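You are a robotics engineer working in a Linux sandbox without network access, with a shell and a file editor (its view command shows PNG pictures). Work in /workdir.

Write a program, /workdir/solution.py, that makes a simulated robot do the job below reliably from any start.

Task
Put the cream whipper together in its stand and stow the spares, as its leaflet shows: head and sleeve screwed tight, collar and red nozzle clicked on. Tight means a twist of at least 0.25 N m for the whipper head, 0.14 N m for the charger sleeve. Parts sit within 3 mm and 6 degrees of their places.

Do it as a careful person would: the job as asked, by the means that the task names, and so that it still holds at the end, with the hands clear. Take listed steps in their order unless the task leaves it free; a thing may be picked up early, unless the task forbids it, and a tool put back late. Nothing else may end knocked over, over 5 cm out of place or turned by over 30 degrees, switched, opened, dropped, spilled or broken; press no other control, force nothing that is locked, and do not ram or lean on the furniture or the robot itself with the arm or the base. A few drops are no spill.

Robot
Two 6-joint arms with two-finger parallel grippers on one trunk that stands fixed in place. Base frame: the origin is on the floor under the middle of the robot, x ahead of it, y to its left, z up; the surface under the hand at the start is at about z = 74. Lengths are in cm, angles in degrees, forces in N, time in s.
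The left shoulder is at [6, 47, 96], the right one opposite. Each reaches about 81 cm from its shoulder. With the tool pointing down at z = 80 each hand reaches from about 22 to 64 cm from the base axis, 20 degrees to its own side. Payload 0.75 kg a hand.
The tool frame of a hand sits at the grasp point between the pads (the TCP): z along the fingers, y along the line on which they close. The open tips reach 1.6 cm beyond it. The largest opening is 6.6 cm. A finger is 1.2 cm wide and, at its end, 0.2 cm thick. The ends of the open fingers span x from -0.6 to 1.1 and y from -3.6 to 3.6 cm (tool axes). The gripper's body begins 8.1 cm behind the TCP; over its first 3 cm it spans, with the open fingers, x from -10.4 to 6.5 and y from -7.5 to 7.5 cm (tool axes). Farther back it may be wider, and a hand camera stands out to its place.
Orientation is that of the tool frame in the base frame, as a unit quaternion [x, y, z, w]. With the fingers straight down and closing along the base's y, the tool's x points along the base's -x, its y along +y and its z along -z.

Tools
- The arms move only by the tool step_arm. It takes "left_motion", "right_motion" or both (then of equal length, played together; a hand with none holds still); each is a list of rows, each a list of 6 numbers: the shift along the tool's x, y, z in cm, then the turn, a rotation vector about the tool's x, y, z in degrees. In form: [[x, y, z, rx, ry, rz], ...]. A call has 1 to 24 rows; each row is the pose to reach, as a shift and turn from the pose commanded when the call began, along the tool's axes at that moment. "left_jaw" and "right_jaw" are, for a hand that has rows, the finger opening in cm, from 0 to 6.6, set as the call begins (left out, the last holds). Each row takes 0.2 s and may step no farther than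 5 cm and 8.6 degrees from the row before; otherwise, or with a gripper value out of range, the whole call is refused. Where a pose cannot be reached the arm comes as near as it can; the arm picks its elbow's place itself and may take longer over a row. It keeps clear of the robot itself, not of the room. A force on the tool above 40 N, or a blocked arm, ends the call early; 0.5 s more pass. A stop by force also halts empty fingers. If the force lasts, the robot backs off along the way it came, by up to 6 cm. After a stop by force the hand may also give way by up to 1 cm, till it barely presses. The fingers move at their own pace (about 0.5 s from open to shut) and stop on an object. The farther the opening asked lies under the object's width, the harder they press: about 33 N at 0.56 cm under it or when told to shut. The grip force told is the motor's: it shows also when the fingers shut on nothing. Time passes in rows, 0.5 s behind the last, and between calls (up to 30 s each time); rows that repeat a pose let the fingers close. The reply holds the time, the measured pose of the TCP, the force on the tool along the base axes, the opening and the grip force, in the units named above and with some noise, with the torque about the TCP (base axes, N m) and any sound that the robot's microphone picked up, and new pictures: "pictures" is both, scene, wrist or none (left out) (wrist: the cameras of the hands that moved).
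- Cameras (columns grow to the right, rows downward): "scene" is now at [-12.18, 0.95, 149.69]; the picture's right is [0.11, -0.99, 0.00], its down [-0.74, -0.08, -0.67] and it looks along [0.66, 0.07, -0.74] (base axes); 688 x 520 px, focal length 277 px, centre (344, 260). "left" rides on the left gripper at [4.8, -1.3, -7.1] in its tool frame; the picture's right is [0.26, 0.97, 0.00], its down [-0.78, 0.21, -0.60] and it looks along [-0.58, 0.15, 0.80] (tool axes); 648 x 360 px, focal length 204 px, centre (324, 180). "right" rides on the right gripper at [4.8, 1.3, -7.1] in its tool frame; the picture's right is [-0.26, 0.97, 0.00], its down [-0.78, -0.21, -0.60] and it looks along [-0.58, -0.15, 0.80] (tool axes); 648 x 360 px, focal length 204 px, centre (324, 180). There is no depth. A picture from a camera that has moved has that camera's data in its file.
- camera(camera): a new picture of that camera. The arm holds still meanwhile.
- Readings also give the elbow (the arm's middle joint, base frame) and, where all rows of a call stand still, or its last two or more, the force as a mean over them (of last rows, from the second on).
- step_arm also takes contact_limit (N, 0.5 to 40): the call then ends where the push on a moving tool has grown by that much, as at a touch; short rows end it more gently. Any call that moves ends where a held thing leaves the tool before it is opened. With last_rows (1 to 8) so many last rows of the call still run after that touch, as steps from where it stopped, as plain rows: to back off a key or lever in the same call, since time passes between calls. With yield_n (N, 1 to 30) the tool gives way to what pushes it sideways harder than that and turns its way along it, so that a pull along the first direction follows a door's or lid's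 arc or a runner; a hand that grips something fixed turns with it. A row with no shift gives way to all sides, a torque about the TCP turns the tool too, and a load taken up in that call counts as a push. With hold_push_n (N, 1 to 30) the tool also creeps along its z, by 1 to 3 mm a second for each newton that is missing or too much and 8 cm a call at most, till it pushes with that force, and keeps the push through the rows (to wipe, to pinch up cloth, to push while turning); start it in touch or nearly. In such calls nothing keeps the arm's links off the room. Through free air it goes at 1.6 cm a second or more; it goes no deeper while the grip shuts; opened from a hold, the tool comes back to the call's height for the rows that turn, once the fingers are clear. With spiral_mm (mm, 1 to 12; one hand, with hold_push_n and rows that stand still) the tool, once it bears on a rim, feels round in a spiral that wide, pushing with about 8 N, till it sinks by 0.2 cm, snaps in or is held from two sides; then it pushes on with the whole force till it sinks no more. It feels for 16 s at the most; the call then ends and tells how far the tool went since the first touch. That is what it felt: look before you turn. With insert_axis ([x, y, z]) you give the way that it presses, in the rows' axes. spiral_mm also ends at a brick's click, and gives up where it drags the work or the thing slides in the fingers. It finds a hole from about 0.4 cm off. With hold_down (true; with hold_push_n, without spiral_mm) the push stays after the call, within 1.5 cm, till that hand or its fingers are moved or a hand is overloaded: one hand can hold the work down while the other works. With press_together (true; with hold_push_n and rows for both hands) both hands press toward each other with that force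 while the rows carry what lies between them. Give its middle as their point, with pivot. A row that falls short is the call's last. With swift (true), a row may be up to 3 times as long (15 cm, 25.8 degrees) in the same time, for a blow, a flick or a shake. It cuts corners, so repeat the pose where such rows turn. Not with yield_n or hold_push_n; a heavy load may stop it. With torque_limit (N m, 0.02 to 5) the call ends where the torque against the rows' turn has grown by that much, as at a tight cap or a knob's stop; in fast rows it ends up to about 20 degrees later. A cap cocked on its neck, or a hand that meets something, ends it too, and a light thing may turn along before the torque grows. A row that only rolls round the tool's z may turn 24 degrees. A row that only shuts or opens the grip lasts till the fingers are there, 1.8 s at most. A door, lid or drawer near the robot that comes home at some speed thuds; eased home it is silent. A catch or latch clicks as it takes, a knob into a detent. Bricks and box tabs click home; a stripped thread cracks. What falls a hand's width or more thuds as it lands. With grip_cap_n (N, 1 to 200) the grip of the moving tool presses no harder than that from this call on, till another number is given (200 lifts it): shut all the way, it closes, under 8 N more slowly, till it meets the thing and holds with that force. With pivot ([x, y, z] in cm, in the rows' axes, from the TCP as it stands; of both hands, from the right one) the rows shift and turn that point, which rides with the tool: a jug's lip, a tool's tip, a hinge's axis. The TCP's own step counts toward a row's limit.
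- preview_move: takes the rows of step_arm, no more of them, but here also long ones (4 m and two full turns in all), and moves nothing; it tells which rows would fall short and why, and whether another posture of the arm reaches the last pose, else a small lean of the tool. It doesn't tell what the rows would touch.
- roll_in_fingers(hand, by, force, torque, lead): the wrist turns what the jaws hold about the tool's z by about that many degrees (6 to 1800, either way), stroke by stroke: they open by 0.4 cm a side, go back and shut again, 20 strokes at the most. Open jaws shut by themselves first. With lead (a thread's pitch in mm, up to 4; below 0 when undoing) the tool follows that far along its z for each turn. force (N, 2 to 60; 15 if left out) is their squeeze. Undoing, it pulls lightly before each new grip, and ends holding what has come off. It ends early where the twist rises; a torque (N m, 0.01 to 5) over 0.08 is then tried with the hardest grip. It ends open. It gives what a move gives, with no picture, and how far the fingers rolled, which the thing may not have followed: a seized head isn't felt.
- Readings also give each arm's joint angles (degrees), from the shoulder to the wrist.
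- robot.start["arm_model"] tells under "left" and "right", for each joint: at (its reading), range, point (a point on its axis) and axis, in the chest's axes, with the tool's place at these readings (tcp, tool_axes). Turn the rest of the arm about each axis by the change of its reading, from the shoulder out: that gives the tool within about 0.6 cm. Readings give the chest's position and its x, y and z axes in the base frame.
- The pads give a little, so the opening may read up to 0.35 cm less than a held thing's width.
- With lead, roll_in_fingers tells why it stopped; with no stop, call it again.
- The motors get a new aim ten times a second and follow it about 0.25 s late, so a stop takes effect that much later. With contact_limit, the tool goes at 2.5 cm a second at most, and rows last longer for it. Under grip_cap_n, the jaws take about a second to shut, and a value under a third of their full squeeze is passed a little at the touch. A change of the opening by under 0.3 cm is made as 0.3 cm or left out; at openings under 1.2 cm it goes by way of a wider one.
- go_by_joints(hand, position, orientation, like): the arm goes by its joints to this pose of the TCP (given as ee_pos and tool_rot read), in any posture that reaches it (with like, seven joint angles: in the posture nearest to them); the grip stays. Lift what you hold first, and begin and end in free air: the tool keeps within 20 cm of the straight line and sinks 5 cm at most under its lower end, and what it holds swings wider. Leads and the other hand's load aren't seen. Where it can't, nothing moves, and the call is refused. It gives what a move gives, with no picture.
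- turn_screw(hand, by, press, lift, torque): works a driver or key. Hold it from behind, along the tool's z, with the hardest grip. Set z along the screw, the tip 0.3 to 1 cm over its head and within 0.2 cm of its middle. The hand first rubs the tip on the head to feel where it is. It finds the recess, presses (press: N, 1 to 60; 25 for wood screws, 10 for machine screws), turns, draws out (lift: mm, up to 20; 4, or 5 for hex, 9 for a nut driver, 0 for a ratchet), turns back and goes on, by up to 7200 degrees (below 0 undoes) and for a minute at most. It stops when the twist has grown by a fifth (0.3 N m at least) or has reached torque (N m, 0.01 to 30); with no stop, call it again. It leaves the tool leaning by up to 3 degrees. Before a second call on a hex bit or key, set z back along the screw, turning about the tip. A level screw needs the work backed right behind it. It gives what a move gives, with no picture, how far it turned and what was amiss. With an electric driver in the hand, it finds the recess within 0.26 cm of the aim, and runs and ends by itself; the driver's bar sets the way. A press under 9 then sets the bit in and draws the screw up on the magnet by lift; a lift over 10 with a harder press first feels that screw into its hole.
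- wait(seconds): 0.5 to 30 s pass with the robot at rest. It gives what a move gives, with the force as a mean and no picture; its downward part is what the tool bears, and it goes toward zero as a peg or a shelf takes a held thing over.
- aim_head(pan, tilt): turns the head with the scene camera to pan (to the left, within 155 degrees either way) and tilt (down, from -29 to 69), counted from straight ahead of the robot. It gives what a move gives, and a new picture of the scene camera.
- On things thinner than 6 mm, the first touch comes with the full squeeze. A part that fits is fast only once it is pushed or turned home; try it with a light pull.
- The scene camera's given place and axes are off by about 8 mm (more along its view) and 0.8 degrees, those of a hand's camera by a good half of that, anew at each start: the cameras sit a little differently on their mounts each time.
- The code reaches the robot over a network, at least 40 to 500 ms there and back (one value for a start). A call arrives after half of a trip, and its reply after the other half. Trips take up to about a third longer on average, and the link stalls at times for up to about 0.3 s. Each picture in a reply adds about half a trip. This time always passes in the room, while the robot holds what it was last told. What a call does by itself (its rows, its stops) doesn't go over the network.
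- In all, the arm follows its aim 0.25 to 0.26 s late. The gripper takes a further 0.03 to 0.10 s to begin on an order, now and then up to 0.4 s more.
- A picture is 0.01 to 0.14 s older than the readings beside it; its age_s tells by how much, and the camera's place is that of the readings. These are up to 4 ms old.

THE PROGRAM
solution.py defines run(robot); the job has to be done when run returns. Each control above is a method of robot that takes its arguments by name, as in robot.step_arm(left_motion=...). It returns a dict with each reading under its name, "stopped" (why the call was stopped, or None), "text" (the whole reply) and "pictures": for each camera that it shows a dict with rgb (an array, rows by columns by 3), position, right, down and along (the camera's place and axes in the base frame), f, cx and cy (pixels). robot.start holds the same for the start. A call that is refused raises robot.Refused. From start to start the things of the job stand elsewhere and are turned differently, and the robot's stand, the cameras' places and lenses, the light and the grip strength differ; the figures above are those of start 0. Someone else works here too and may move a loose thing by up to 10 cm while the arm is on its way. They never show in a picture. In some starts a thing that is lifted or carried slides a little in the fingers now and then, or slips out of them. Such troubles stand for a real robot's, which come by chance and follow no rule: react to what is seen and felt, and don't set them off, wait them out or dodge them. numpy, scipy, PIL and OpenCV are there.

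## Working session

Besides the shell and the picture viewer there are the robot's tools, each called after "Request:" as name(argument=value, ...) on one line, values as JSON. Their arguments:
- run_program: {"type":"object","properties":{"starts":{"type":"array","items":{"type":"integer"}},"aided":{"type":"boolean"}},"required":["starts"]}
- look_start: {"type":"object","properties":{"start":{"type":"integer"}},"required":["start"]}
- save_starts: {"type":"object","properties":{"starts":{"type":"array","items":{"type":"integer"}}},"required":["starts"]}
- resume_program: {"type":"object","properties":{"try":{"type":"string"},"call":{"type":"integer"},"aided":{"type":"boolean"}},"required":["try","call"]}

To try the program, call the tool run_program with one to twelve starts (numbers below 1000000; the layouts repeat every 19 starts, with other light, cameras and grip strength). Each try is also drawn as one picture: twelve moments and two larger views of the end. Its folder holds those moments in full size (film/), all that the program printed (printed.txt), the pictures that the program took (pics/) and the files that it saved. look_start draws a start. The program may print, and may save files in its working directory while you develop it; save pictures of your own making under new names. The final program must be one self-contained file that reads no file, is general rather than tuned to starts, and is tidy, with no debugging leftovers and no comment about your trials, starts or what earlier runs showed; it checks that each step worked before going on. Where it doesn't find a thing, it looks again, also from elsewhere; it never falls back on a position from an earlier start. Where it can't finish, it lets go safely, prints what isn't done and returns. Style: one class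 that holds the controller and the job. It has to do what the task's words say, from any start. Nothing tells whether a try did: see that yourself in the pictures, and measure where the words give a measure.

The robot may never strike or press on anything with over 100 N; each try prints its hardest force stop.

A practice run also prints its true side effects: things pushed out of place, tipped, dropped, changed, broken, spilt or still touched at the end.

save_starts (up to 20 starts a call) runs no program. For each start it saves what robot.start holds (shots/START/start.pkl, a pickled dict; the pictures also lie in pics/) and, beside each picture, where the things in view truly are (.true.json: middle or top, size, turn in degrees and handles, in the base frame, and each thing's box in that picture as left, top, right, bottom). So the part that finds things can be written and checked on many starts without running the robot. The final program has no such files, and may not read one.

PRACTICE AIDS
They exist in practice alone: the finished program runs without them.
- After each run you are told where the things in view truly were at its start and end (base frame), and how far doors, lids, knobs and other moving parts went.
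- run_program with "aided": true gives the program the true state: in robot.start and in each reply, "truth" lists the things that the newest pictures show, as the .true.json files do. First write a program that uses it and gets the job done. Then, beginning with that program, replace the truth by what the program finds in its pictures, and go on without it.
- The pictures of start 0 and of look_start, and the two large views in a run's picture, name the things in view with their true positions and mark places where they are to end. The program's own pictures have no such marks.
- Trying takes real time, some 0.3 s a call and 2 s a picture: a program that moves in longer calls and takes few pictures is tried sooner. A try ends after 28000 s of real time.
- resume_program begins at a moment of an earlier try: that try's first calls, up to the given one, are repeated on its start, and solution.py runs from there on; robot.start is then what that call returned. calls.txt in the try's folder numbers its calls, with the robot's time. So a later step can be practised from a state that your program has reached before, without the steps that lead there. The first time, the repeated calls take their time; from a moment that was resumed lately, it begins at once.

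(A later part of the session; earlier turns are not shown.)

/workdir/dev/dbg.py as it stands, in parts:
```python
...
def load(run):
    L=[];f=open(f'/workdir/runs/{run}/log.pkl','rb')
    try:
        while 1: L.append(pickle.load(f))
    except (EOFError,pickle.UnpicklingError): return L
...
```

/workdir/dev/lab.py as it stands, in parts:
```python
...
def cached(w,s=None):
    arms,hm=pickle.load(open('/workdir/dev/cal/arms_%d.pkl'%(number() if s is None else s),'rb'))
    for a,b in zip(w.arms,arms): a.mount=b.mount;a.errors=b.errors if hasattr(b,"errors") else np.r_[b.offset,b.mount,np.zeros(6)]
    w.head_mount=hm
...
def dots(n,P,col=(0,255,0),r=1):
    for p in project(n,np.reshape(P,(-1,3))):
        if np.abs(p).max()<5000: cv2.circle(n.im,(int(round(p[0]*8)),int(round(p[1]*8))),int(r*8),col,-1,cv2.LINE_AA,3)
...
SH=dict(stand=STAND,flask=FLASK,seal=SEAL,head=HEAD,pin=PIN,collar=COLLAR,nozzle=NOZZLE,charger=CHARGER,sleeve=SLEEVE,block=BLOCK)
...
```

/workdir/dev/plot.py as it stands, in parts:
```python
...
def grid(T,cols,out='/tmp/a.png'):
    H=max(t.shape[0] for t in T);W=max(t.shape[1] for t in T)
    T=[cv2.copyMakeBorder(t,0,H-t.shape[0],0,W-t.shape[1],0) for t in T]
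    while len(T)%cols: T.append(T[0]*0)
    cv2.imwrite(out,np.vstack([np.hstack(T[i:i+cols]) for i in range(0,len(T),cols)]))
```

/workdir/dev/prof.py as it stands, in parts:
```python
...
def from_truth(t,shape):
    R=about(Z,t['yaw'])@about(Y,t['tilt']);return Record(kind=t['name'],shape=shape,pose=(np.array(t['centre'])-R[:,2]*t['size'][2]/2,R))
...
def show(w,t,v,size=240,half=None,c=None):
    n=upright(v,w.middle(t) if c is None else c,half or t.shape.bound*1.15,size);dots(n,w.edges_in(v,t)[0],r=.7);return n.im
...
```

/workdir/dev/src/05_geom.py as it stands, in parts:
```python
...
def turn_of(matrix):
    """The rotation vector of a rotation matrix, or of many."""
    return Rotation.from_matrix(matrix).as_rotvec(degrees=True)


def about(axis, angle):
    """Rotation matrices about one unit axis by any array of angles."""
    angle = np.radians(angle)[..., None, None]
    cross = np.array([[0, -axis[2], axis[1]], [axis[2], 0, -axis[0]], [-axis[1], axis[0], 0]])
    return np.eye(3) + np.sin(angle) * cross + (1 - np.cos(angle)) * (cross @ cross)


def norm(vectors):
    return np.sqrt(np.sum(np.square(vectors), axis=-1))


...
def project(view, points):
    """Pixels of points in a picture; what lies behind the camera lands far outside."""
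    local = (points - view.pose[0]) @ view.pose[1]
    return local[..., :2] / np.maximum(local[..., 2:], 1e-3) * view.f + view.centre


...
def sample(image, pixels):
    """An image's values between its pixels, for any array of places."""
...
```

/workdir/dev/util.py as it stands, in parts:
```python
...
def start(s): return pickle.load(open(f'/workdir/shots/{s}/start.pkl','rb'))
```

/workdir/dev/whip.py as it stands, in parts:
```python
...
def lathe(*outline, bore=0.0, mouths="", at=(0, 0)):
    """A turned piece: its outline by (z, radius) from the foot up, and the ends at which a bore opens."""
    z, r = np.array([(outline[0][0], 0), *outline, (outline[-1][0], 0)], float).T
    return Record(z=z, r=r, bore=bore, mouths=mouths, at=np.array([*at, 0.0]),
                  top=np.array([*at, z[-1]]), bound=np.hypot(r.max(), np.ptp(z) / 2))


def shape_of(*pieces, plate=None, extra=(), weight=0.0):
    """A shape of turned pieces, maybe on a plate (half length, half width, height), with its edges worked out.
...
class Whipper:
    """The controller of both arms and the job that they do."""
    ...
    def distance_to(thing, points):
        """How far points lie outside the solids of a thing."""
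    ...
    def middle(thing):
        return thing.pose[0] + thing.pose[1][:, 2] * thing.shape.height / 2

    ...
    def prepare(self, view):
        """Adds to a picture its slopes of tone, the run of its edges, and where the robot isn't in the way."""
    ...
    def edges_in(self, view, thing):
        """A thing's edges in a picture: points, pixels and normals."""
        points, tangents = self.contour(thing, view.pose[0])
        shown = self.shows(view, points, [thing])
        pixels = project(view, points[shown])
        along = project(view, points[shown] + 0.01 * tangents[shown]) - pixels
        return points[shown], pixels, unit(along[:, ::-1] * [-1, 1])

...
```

```bash
cd /workdir && cat > dev/sv.py <<'E'
from prof import *
def survey(s,prep=True):
    arms,V,T=pickle.load(open(f'/workdir/dev/sv/{s}.pkl','rb'))
    w=Whipper(Record(start=pickle.load(open(f'/workdir/shots/{s%19}/start.pkl','rb'))))
    for a,b in zip(w.arms,arms): a.q=b.q
    cached(w,s)
    for v,p in zip(V,pickle.load(open(f'/workdir/dev/cal/poses_{s}.pkl','rb'))[0]):
        if v.arm: v.arm=w.arms[v.arm.side>0]
        v.robot=[(w.arms[a.side>0],q,o) for a,q,o in v.robot];v.pose=p
        if prep: w.prepare(v)
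    return w,V,T
def true_things(T):
    L=[]
    for t in T:
        k=t['name'].split()[-1]
        if k not in SH or t['name'].startswith(('rum','cacao')): continue
        yaw=t['yaw']+dict(block=90).get(k,0);R=about(Z,yaw)@about(Y,t['tilt']);p=np.array(t['centre'])-R[:,2]*t['size'][2]/2
        if k=='head': p=p-R[:,1]*.93;p[2]=74
        if k in('stand','block','flask','seal'): p[2]=74
        L.append(Record(kind=t['name'].split()[0] if k=='nozzle' else k,shape=SH[k],pose=(p,R),t=t))
    return L
E
./py - <<'E'
from sv import *
w,V,T=survey(22)
for t in T: print(t['name'],t['centre'],t['size'],t['yaw'],t['tilt'],{a:b for a,b in t.items() if a not in ('name','centre','size','yaw','tilt','box')})
grid([cv2.resize(v.rgb[...,::-1],(648,360)) for v in V],3)
E
```

```text
whipper stand [40.0, 3.0, 76.3] [22.4, 10.4, 4.6] -91.0 0 {'foot_top_z': [74.0, 78.6]}
whipper flask [46.4, 25.8, 79.7] [6.0, 6.0, 11.5] 112.0 0 {'foot_top_z': [74.0, 85.5]}
neck seal [28.8, 13.5, 74.5] [5.0, 5.0, 1.1] -163.0 0 {'foot_top_z': [74.0, 75.1]}
valve pin [54.3, -17.5, 74.8] [1.2, 1.2, 1.7] -56.0 0 {'foot_top_z': [74.0, 75.7]}
white nozzle [28.2, 30.0, 75.1] [1.7, 1.7, 2.2] -81.0 0 {'foot_top_z': [74.0, 76.2]}
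blue nozzle [48.8, 32.5, 75.1] [1.7, 1.7, 2.2] -121.0 0 {'foot_top_z': [74.0, 76.2]}
cream charger [25.1, -10.5, 77.2] [1.8, 1.8, 6.5] 44.0 0 {'foot_top_z': [74.0, 80.5]}
cream charger [29.1, 21.2, 77.2] [1.8, 1.8, 6.5] -27.0 0 {'foot_top_z': [74.0, 80.5]}
cream charger [32.0, -8.9, 77.2] [1.8, 1.8, 6.5] 79.0 0 {'foot_top_z': [74.0, 80.5]}
cream charger [41.4, 18.9, 77.2] [1.8, 1.8, 6.5] 25.0 0 {'foot_top_z': [74.0, 80.5]}
whipper head [29.2, 39.3, 76.6] [6.0, 7.8, 5.2] 26.0 0 {'foot_top_z': [74.0, 79.2]}
valve collar [29.5, 2.5, 75.0] [2.1, 2.1, 2.8] 144.0 90 {'foot_top_z': [74.0, 76.1]}
red nozzle [28.3, -2.2, 74.8] [1.7, 1.7, 2.2] -2.0 105 {'foot_top_z': [73.7, 75.9]}
charger sleeve [37.8, 26.4, 75.5] [3.1, 3.1, 6.0] 81.0 90 {'foot_top_z': [74.0, 77.1]}
charger block [39.0, -17.0, 76.0] [5.0, 22.0, 4.0] -90.0 0 {'foot_top_z': [74.0, 78.0]}
cacao liqueur bottle [39.0, -31.0, 82.0] [4.8, 4.8, 16.0] -90.0 0 {'foot_top_z': [74.0, 90.0]}
blue curacao bottle [39.0, -39.5, 82.0] [4.8, 4.8, 16.0] -90.0 0 {'foot_top_z': [74.0, 90.0]}
brass jigger [29.0, -39.5, 77.7] [4.2, 4.0, 7.5] -90.0 0 {'foot_top_z': [74.0, 81.5]}
white rum bottle [48.0, -31.0, 82.0] [4.8, 4.8, 16.0] -90.0 0 {'foot_top_z': [74.0, 90.0]}
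banana liqueur bottle [48.0, -39.5, 82.0] [4.8, 4.8, 16.0] -90.0 0 {'foot_top_z': [74.0, 90.0]}
whipper leaflet [65.1, 11.5, 87.3] [42.0, 19.3, 26.5] -90.0 0 {'foot_top_z': [74.0, 100.5]}
```

View /tmp/a.png

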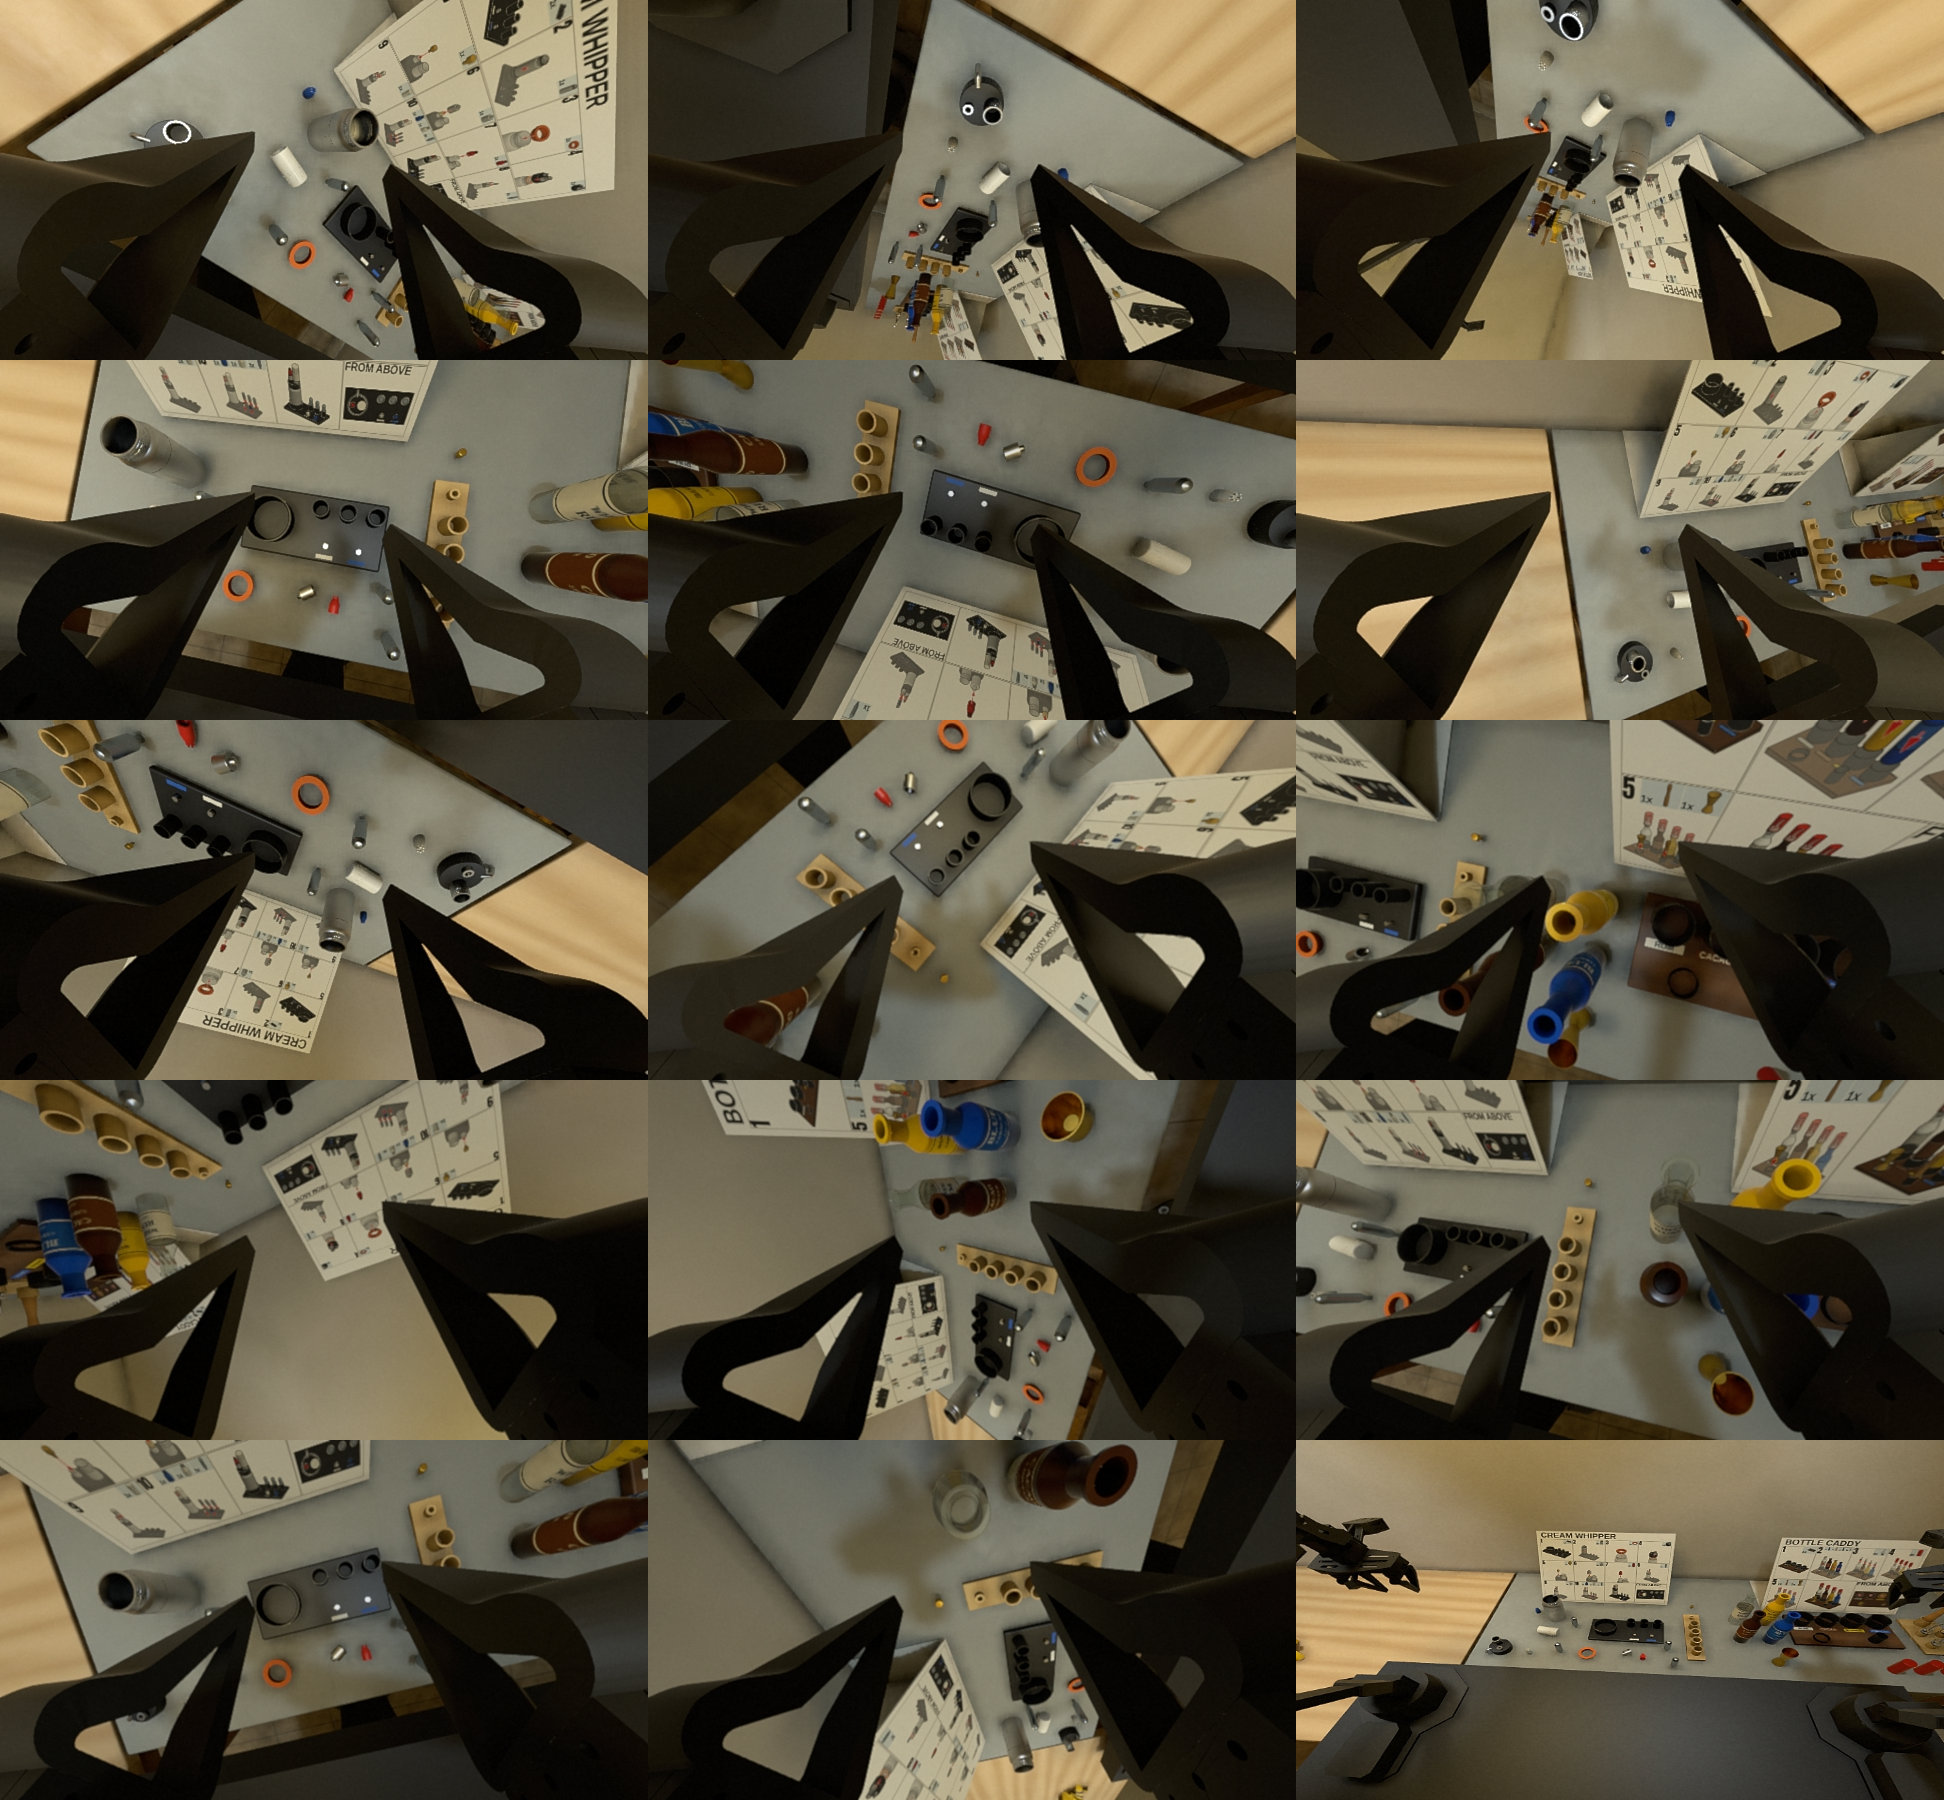

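```bash
cd /workdir && cat > /tmp/c.py <<'E'
from sv import *
import sys
for s in map(int,sys.argv[1:]):
    w,V,T=survey(s);L=true_things(T);w.things+=L;out=[]
    for arm in w.arms:
        D=[]
        for t in L:
            if t.kind not in('seal','stand','block','charger','flask','blue') or t.t['tilt']>5: continue
            p=t.pose;vs=[v for v in V if v.arm is arm]
            m=w.fit(t,vs,[.6,.6,.6,.01,.01,2]);
            if m>.3 and t.doubt[:3].max()<.12: D.append(np.r_[t.pose[0]-p[0],turn_of(t.pose[1]@p[1].T)[2],np.abs(t.play).max()])
            t.pose=p
        D=np.array(D);out+=[len(D),D[:,:3].mean(0),D[:,:3].std(0),'%.1f'%D[:,4].max()]
    print(s,*out)
E
(./py /tmp/c.py $(seq 19 28) > /tmp/o1 &  ./py /tmp/c.py $(seq 29 37) > /tmp/o2; wait); cat /tmp/o1 /tmp/o2
```

```text
19 9 [-0.37  0.12  0.05] [ 0.06  0.03  0.06] 0.8 4 [-0.36  0.17  0.04] [ 0.03  0.10  0.03] 0.7
20 6 [ 0.17  0.26  0.05] [ 0.12  0.06  0.07] 1.0 9 [ 0.17  0.31  0.03] [ 0.11  0.14  0.09] 0.7
21 7 [ 0.42  0.08  0.06] [ 0.09  0.09  0.15] 1.5 8 [ 0.47  0.12  0.04] [ 0.09  0.09  0.04] 1.1
22 8 [ 0.31 -0.39 -0.03] [ 0.06  0.08  0.07] 0.9 5 [ 0.28 -0.33 -0.02] [ 0.09  0.06  0.04] 0.9
23 6 [ 0.35  0.14  0.24] [ 0.07  0.05  0.04] 1.1 7 [ 0.42  0.15  0.24] [ 0.08  0.08  0.09] 1.0
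24 7 [ 0.13  0.01  0.05] [ 0.07  0.08  0.07] 1.0 8 [ 0.11  0.08  0.11] [ 0.03  0.09  0.07] 1.0
25 7 [-0.45  0.05  0.09] [ 0.05  0.05  0.05] 0.9 7 [-0.48  0.08  0.15] [ 0.03  0.05  0.04] 0.8
26 6 [-0.00  0.08  0.04] [ 0.03  0.06  0.10] 1.2 8 [-0.03  0.07  0.09] [ 0.10  0.06  0.10] 0.9
27 7 [-0.10  0.02 -0.05] [ 0.06  0.04  0.06] 1.1 7 [-0.07  0.06  0.00] [ 0.04  0.08  0.07] 1.1
28 7 [-0.27  0.08 -0.04] [ 0.08  0.06  0.09] 0.7 4 [-0.16  0.14 -0.08] [ 0.01  0.04  0.07] 0.7
29 9 [-0.77  0.19 -0.18] [ 0.07  0.08  0.07] 1.0 7 [-0.73  0.23 -0.17] [ 0.05  0.06  0.08] 0.6
30 8 [-0.22  0.08 -0.15] [ 0.11  0.07  0.08] 0.8 7 [-0.22  0.12 -0.13] [ 0.04  0.07  0.08] 0.7
31 8 [-0.28 -0.02  0.09] [ 0.05  0.10  0.05] 1.0 7 [-0.30  0.03  0.17] [ 0.02  0.06  0.06] 0.8
32 5 [ 0.51 -0.73 -0.15] [ 0.24  0.15  0.09] 1.1 5 [ 0.26 -0.68 -0.21] [ 0.25  0.08  0.13] 0.8
33 5 [-0.02 -0.55  0.04] [ 0.22  0.07  0.12] 1.0 5 [-0.35 -0.49  0.02] [ 0.18  0.08  0.12] 0.9
34 5 [-0.03  0.42  0.04] [ 0.17  0.06  0.07] 1.5 8 [ 0.09  0.41 -0.08] [ 0.10  0.14  0.13] 1.2
35 8 [-0.01 -0.03  0.09] [ 0.08  0.07  0.09] 1.4 7 [-0.06  0.03  0.14] [ 0.05  0.05  0.06] 1.0
36 9 [-0.19  0.08  0.01] [ 0.09  0.03  0.05] 1.0 5 [-0.12  0.14 -0.01] [ 0.03  0.07  0.06] 0.5
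37 8 [-0.34  0.07  0.40] [ 0.07  0.09  0.15] 1.5 5 [-0.44  0.10  0.52] [ 0.06  0.06  0.08] 0.7
```

```bash
cd /workdir && cat > /tmp/c.py <<'E'
from sv import *
import warnings;warnings.simplefilter('ignore')
T_=[]
for s in (22,27,36):
    w,V,T=survey(s)
    g=np.stack(np.meshgrid(np.arange(78,18,-.2),np.arange(54,-44,-.2),[74.9],indexing='ij'),-1)[:,:,0]
    C=[];E=[]
    for v in V[:14]:
        px=project(v,g);ok=(np.abs(px-v.centre)<v.centre-2).all(-1)&(sample(v.open,px)>0)
        d=norm(g-v.pose[0]);ok&=(v.pose[0][2]-74)/d>.5
        C.append(np.where(ok[...,None],sample(v.rgb,px),np.nan))
        e=cv2.GaussianBlur(sample(norm(v.grain),px),(0,0),3.5)
        E.append(np.where(ok,e,np.nan))
    n=np.isfinite(E).sum(0)
    T_+=[np.nan_to_num(np.nanmedian(C,0))[...,::-1].astype(np.uint8),cv2.applyColorMap(np.clip(np.nan_to_num(np.sort(E,0)[0])*700,0,255).astype(np.uint8),cv2.COLORMAP_INFERNO),cv2.applyColorMap((n*25).astype(np.uint8),cv2.COLORMAP_JET)]
grid(T_,3)
E
./py /tmp/c.py
```

```text
(no output)
```

View /tmp/a.png

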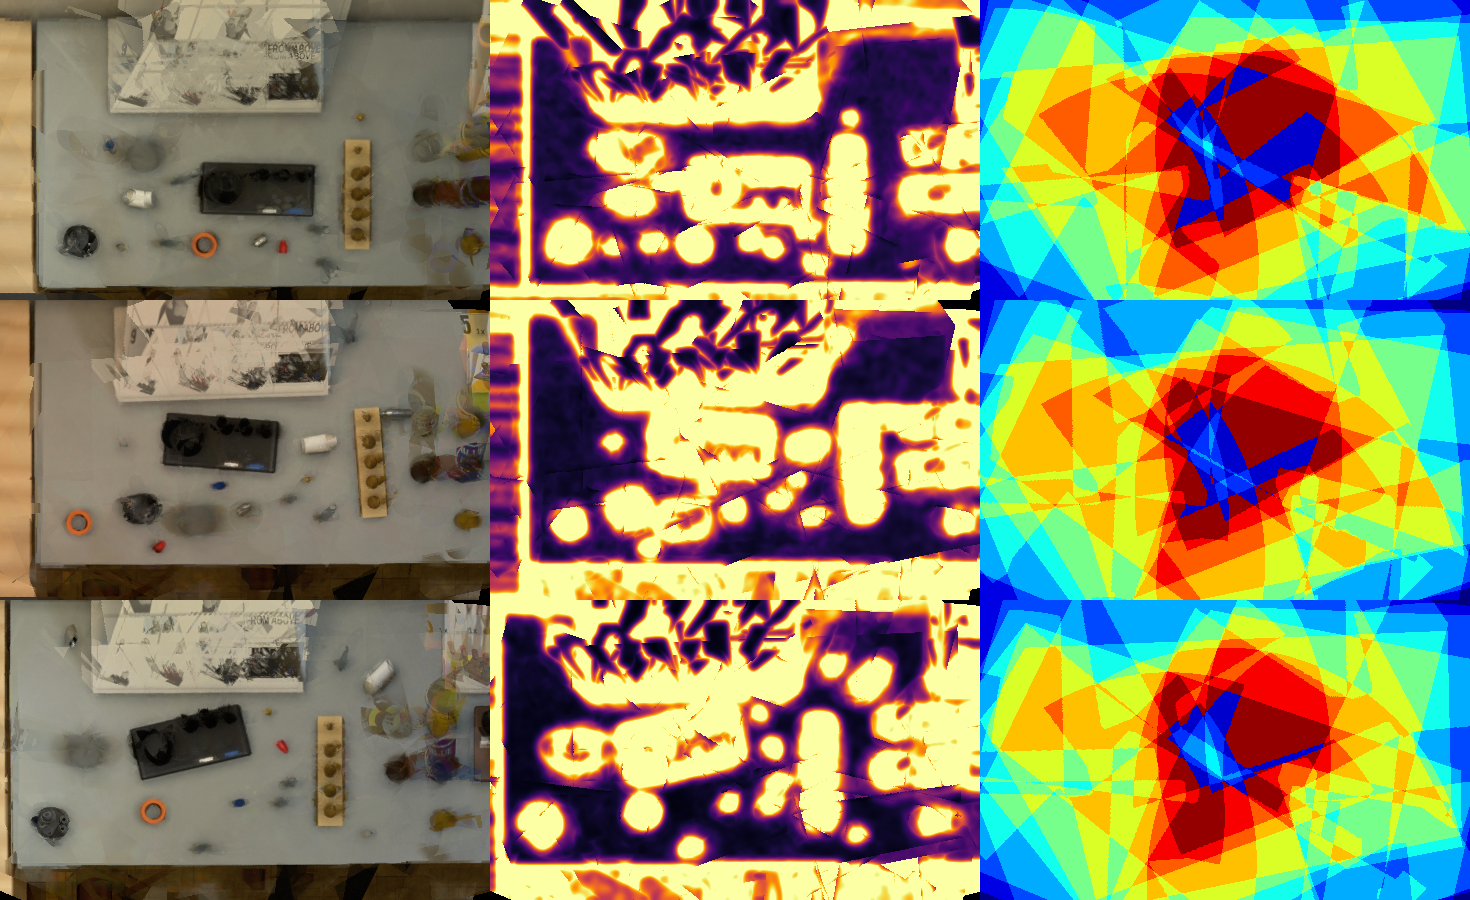

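```bash
cd /workdir && cat > /tmp/c.py <<'E'
from sv import *
import warnings;warnings.simplefilter('ignore')
K={};ims=[]
for s in range(19,38):
    w,V,T=survey(s)
    g=np.stack(np.meshgrid(np.arange(78,18,-.2),np.arange(54,-84,-.2),[74.9],indexing='ij'),-1)[:,:,0]
    C=[];E=[];Wt=[]
    for v in V:
        px=project(v,g);ok=(np.abs(px-v.centre)<v.centre-2).all(-1)&(sample(v.open,px)>0)
        d=norm(g-v.pose[0]);ok&=(v.pose[0][2]-74)/d>.45
        c=np.log(sample(v.rgb,px)+8.)
        e=cv2.GaussianBlur(sample(norm(v.grain),px),(0,0),2.5)
        wt=np.median(c[ok&(e<.1)&(np.abs(g[...,0]-42)<16)&(np.abs(g[...,1]-5)<38)],0);Wt.append(wt)
        C.append(np.where(ok[...,None],c,np.nan));E.append(np.where(ok,e,np.nan))
    Wt=np.array(Wt)
    if s<23: print(s,np.exp(Wt[:,1]).round(),(Wt[:,0]-Wt[:,2]))
    Wt[:7]=np.median(Wt[:7],0);Wt[7:14]=np.median(Wt[7:14],0)
    M=np.nanmedian(np.array(C)-Wt[:,None,None],0);Em=np.nanmin(E[:14],0)
    ims.append(np.clip(np.nan_to_num(np.exp(M))*125,0,255).astype(np.uint8)[...,::-1])
    L=true_things(T);t=[t for t in L if t.kind=='stand'][0];p=t.pose;w.fit(t,V[:14],[.6,.6,.6,.01,.01,2],4);off=(t.pose[0]-p[0])*[1,1,0];t.pose=p
    for t in L+[box(t['name'],t['centre'],t['size'],0,True) for t in T if 'bottle' in t['name'] or 'jigger' in t['name']]:
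        near=norm(g-w.middle(t))<13;d=np.full(g.shape[:2],9.);d[near]=w.distance_to(t,g[near]-off);m=d<-.1
        if t.kind=='seal': m&=norm((g-off-t.pose[0])[...,:2])>1.8
        if m.any(): K.setdefault(t.kind,[]).append(np.r_[np.nanmedian(M[m],0),np.nanmedian(Em[m])])
for k,v in K.items():
    v=np.array(v);v=np.c_[v[:,:3].mean(1),v[:,0]-v[:,1],v[:,2]-v[:,1],v[:,3]];print('%-22s'%k,len(v),np.nanmedian(v,0),np.nanmin(v,0),np.nanmax(v,0))
grid([cv2.resize(i,None,fx=.7,fy=.7,interpolation=cv2.INTER_AREA) for i in ims],4)
E
./py /tmp/c.py
```

```text
19 [ 140.00  134.00  141.00  138.00  119.00  126.00  128.00  147.00  145.00  131.00  124.00  148.00  153.00  140.00  156.00] [ 0.23  0.24  0.24  0.20  0.19  0.22  0.21  0.28  0.25  0.24  0.28  0.25  0.28  0.27  0.22]
20 [ 147.00  142.00  152.00  149.00  140.00  143.00  140.00  153.00  132.00  136.00  137.00  142.00  151.00  149.00  158.00] [ 0.17  0.17  0.17  0.17  0.15  0.19  0.16  0.15  0.12  0.11  0.14  0.13  0.15  0.12  0.18]
21 [ 160.00  169.00  158.00  140.00  146.00  153.00  158.00  167.00  163.00  145.00  168.00  171.00  151.00  168.00  158.00] [ 0.18  0.18  0.16  0.16  0.19  0.19  0.17  0.34  0.32  0.33  0.33  0.32  0.32  0.34  0.21]
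22 [ 162.00  155.00  156.00  144.00  118.00  141.00  140.00  145.00  135.00  117.00  128.00  130.00  126.00  139.00  142.00] [ 0.14  0.15  0.18  0.17  0.13  0.19  0.19  0.17  0.17  0.14  0.17  0.16  0.16  0.17  0.24]
stand                  19 [-1.25  0.04 -0.06  0.52] [-1.44  0.03 -0.11  0.47] [-1.12  0.07 -0.02  0.55]
flask                  19 [-0.42  0.02 -0.02  0.24] [-0.54 -0.00 -0.06  0.18] [-0.34  0.04  0.01  0.35]
seal                   19 [-0.31  0.54 -0.52  0.76] [-0.43  0.46 -0.62  0.66] [-0.24  0.59 -0.47  0.87]
white                  19 [-0.22  0.02 -0.03  0.63] [-0.35  0.00 -0.08  0.56] [-0.09  0.05 -0.01  0.72]
blue                   19 [-1.01 -0.40  0.53  0.69] [-1.14 -0.56  0.24  0.53] [-0.56 -0.13  0.64  0.73]
charger                74 [-0.56 -0.04  0.02  0.61] [-0.69 -0.06 -0.08  0.38] [-0.25  0.03  0.06  0.71]
head                   19 [-0.97  0.03 -0.01  0.64] [-1.23 -0.01 -0.06  0.56] [-0.73  0.04  0.06  0.73]
collar                 19 [-0.31  0.03 -0.04  0.67] [-0.47 -0.02 -0.11  0.11] [-0.12  0.05 -0.01  0.75]
red                    19 [-0.78  1.07 -0.18  0.75] [-0.99  0.80 -0.29  0.45] [-0.55  1.22 -0.07  0.79]
sleeve                 19 [ 0.13  0.02 -0.02  0.53] [-0.23 -0.00 -0.10  0.47] [ 0.25  0.05  0.02  0.70]
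cacao liqueur bottle   19 [-1.47  0.28 -0.34  0.54] [-1.58  0.23 -0.48  0.48] [-1.18  0.44 -0.19  0.67]
blue curacao bottle    19 [-1.13  0.09  0.31  0.54] [-1.35 -0.23  0.10  0.48] [-1.00  0.26  0.48  0.74]
brass jigger           19 [-0.99  0.22 -1.16  0.63] [-1.34 -0.36 -1.30  0.57] [-0.89  0.24 -0.52  0.72]
white rum bottle       19 [-0.40  0.01 -0.05  0.39] [-0.51 -0.00 -0.14  0.34] [-0.34  0.08 -0.03  0.50]
banana liqueur bottle  19 [-0.95  0.21 -1.09  0.50] [-1.11  0.17 -1.47  0.39] [-0.76  0.34 -0.68  0.68]
pin                    3 [-0.86  0.27 -0.87  0.56] [-0.99  0.23 -1.27  0.40] [-0.74  0.30 -0.84  0.69]
```

View /tmp/a.png

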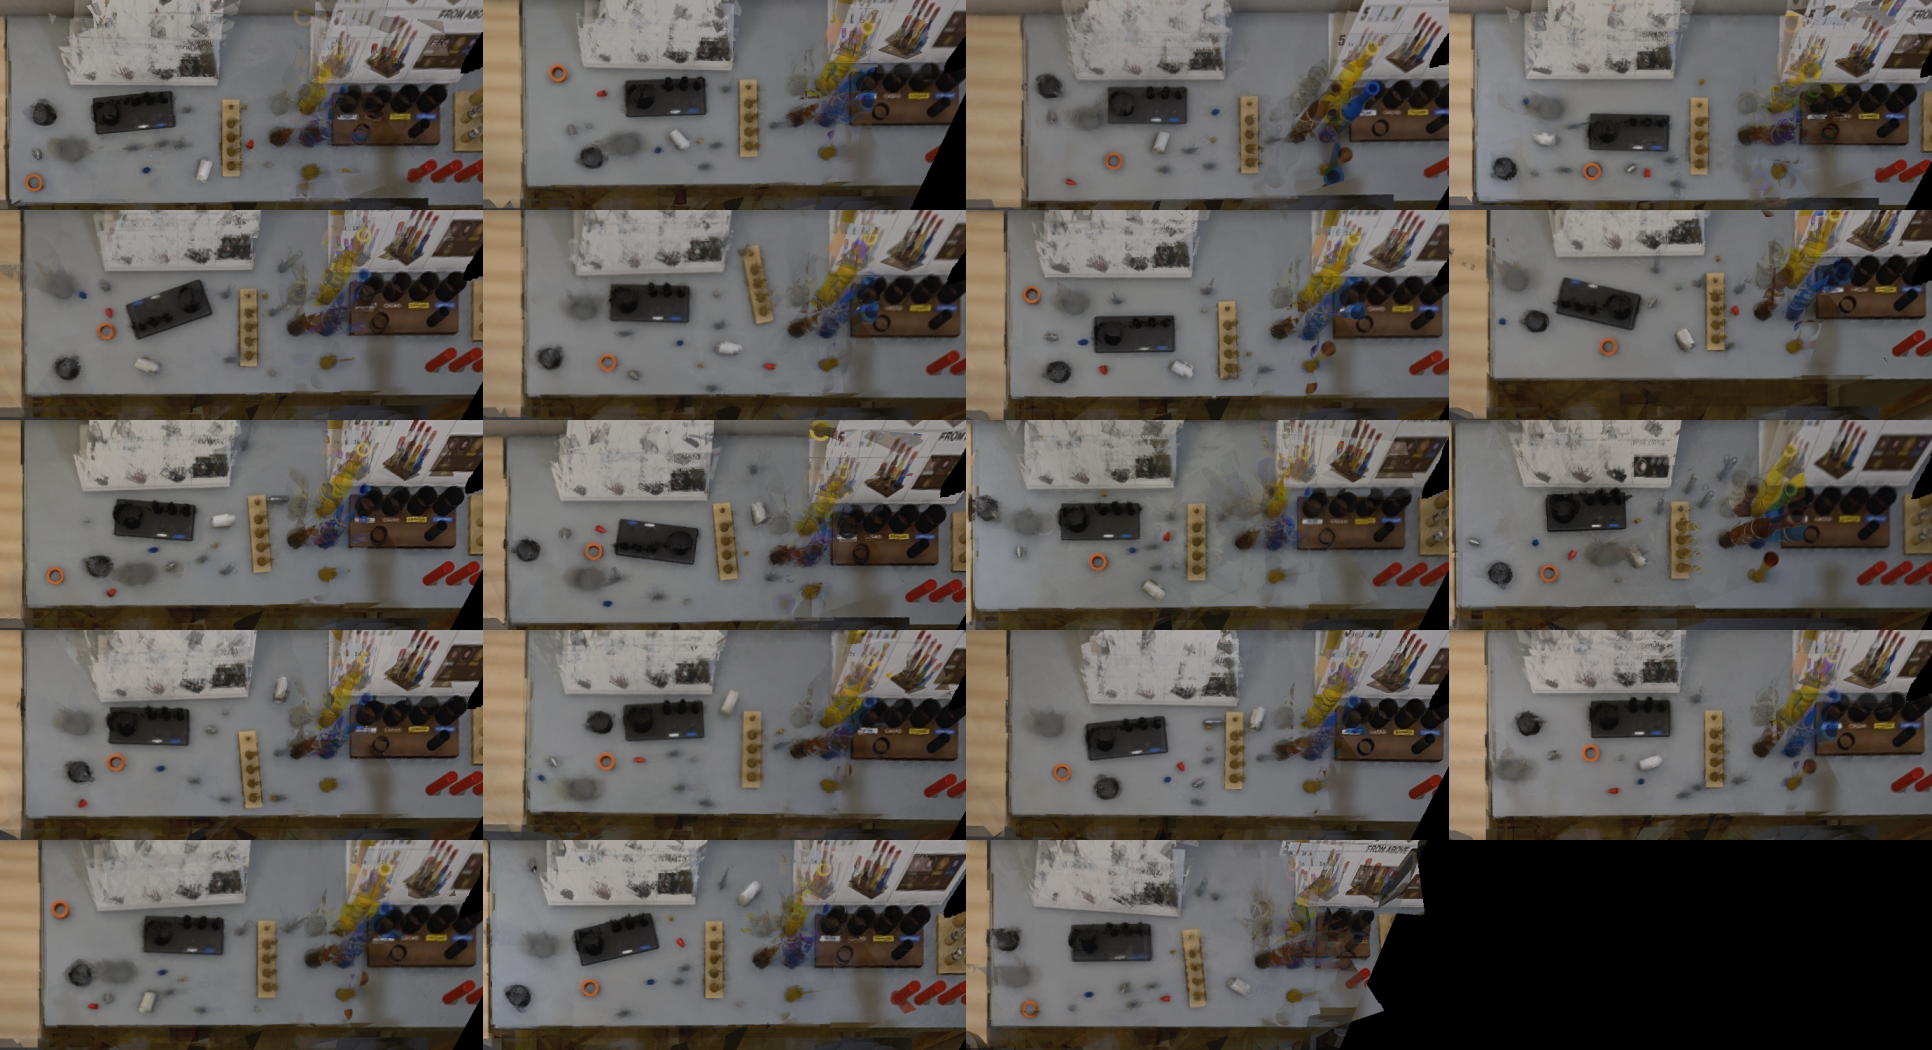

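```bash
cd /workdir && cat > /tmp/c.py <<'E'
from sv import *
BOTTLE=shape_of(lathe((0,2.4),(10,2.4),(12.8,1.2),(15,1.2),(15,1.4),(16,1.4),bore=.8,mouths='top'))
JIG=shape_of(lathe((0,1.9),(3.4,.8),(7.5,2.05),bore=1.8,mouths='top'))
LEAF=shape_of(lathe((0,.1),(.2,.1)),plate=(15.2,21,.1))
w,V,T=survey(26);I=[];J=[]
for t in T:
    if 'cacao' in t['name'] or 'jigger' in t['name'] or 'rum' in t['name']:
        th=from_truth(t,JIG if 'jig' in t['name'] else BOTTLE)
        n=[len(w.edges_in(v,th)[0])*norm((w.middle(th)-v.pose[0])[:2])/norm(w.middle(th)-v.pose[0])**2 for v in V]
        I+=[show(w,th,V[i],300) for i in np.argsort(n)[::-1][:2]]
    if 'whipper leaflet' in t['name']:
        print(t);R=about(Z,t['yaw']+90);th=Record(shape=LEAF,pose=(np.array(t['centre'])+R@[-1.5,0,0],R@about(Y,-60)))
        for i in (0,2,5,14):
            n=Record(**vars(V[i]));n.im=n.rgb[...,::-1].copy();dots(n,th.pose[0]+LEAF.rims[:,0]@th.pose[1].T,r=.6);J.append(n.im[:360] if i<14 else n.im[100:460,:648])
grid(I,6,'/tmp/b.png');grid(J,2)
for s in range(19,38):
    T=pickle.load(open(f'/workdir/dev/sv/{s}.pkl','rb'))[2];c=[np.array(t['centre'][:2]) for t in T if 'cacao' in t['name']][0]
    print(s,c,*[(t['name'][:9],*(np.array(t['centre'][:2])-c).round(1).tolist()) for t in sorted(T,key=lambda t:t['name']) if t['name'].split()[-1] not in SH and 'cacao' not in t['name']],[t['yaw'] for t in T if 'whipper leaf' in t['name']])
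E
./py /tmp/c.py
```

```text
{'name': 'whipper leaflet', 'centre': [74.8, 2.3, 87.3], 'size': [42.0, 19.3, 26.5], 'yaw': -90.0, 'tilt': 0, 'foot_top_z': [74.0, 100.5]}
19 [ 39.00 -26.00] ('banana li', 9.0, -8.5) ('blue cura', 0.0, -8.5) ('brass jig', -10.0, -8.5) ('caddy lea', 25.4, -30.0) ('whipper l', 24.9, 38.7) ('white rum', 9.0, 0.0) [-91.0]
20 [ 44.00 -36.00] ('banana li', 9.0, -8.5) ('blue cura', 0.0, -8.5) ('brass jig', -10.0, -8.5) ('whipper l', 24.1, 39.5) ('white rum', 9.0, 0.0) [-92.0]
21 [ 39.00 -41.00] ('banana li', 9.0, -8.5) ('blue cura', 0.0, -8.5) ('brass jig', -10.0, -8.5) ('whipper l', 25.8, 42.1) ('white rum', 9.0, 0.0) [-90.0]
22 [ 39.00 -31.00] ('banana li', 9.0, -8.5) ('blue cura', 0.0, -8.5) ('brass jig', -10.0, -8.5) ('whipper l', 26.1, 42.5) ('white rum', 9.0, 0.0) [-90.0]
23 [ 44.00 -31.00] ('banana li', 9.0, -8.5) ('blue cura', 0.0, -8.5) ('brass jig', -10.0, -8.5) ('whipper l', 26.1, 33.9) ('white rum', 9.0, 0.0) [-90.0]
24 [ 44.00 -36.00] ('banana li', 9.0, -8.5) ('blue cura', 0.0, -8.5) ('brass jig', -10.0, -8.5) ('whipper l', 25.7, 42.7) ('white rum', 9.0, 0.0) [-89.0]
25 [ 44.00 -36.00] ('banana li', 9.0, -8.5) ('blue cura', 0.0, -8.5) ('brass jig', -10.0, -8.5) ('whipper l', 25.1, 46.6) ('white rum', 9.0, 0.0) [-90.0]
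26 [ 49.00 -36.00] ('banana li', 9.0, -8.5) ('blue cura', 0.0, -8.5) ('brass jig', -10.0, -8.5) ('whipper l', 25.8, 38.3) ('white rum', 9.0, 0.0) [-90.0]
27 [ 44.00 -31.00] ('banana li', 9.0, -8.5) ('blue cura', 0.0, -8.5) ('brass jig', -10.0, -8.5) ('whipper l', 24.4, 40.7) ('white rum', 9.0, 0.0) [-88.0]
28 [ 39.00 -31.00] ('banana li', 9.0, -8.5) ('blue cura', 0.0, -8.5) ('brass jig', -10.0, -8.5) ('whipper l', 26.2, 41.8) ('white rum', 9.0, 0.0) [-90.0]
29 [ 44.00 -26.00] ('banana li', 9.0, -8.5) ('blue cura', 0.0, -8.5) ('brass jig', -10.0, -8.5) ('dust cove', -11.0, -38.5) ('white rum', 9.0, 0.0) []
30 [ 44.00 -26.00] ('banana li', 9.0, -8.5) ('blue cura', 0.0, -8.5) ('brass jig', -10.0, -8.5) ('dust cove', -11.0, -38.5) ('whipper l', 25.1, 37.5) ('white rum', 9.0, 0.0) [-91.0]
31 [ 44.00 -31.00] ('banana li', 9.0, -8.5) ('blue cura', 0.0, -8.5) ('brass jig', -10.0, -8.5) ('whipper l', 24.3, 35.6) ('white rum', 9.0, 0.0) [-88.0]
32 [ 44.00 -36.00] ('banana li', 9.0, -8.5) ('blue cura', 0.0, -8.5) ('brass jig', -10.0, -8.5) ('whipper l', 25.2, 46.8) ('white rum', 9.0, 0.0) [-89.0]
33 [ 44.00 -36.00] ('banana li', 9.0, -8.5) ('blue cura', 0.0, -8.5) ('brass jig', -10.0, -8.5) ('whipper l', 22.6, 34.3) ('white rum', 9.0, 0.0) [-90.0]
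34 [ 44.00 -36.00] ('banana li', 9.0, -8.5) ('blue cura', 0.0, -8.5) ('brass jig', -10.0, -8.5) ('whipper l', 26.1, 44.6) ('white rum', 9.0, 0.0) [-91.0]
35 [ 44.00 -36.00] ('banana li', 9.0, -8.5) ('blue cura', 0.0, -8.5) ('brass jig', -10.0, -8.5) ('whipper l', 24.7, 41.7) ('white rum', 9.0, 0.0) [-87.0]
36 [ 44.00 -26.00] ('banana li', 9.0, -8.5) ('blue cura', 0.0, -8.5) ('brass jig', -10.0, -8.5) ('dust cove', -11.0, -38.5) ('whipper l', 25.6, 40.3) ('white rum', 9.0, 0.0) [-90.0]
37 [ 44.00 -31.00] ('banana li', 9.0, -8.5) ('blue cura', 0.0, -8.5) ('brass jig', -10.0, -8.5) ('whipper l', 23.5, 44.1) ('white rum', 9.0, 0.0) [-94.0]
```

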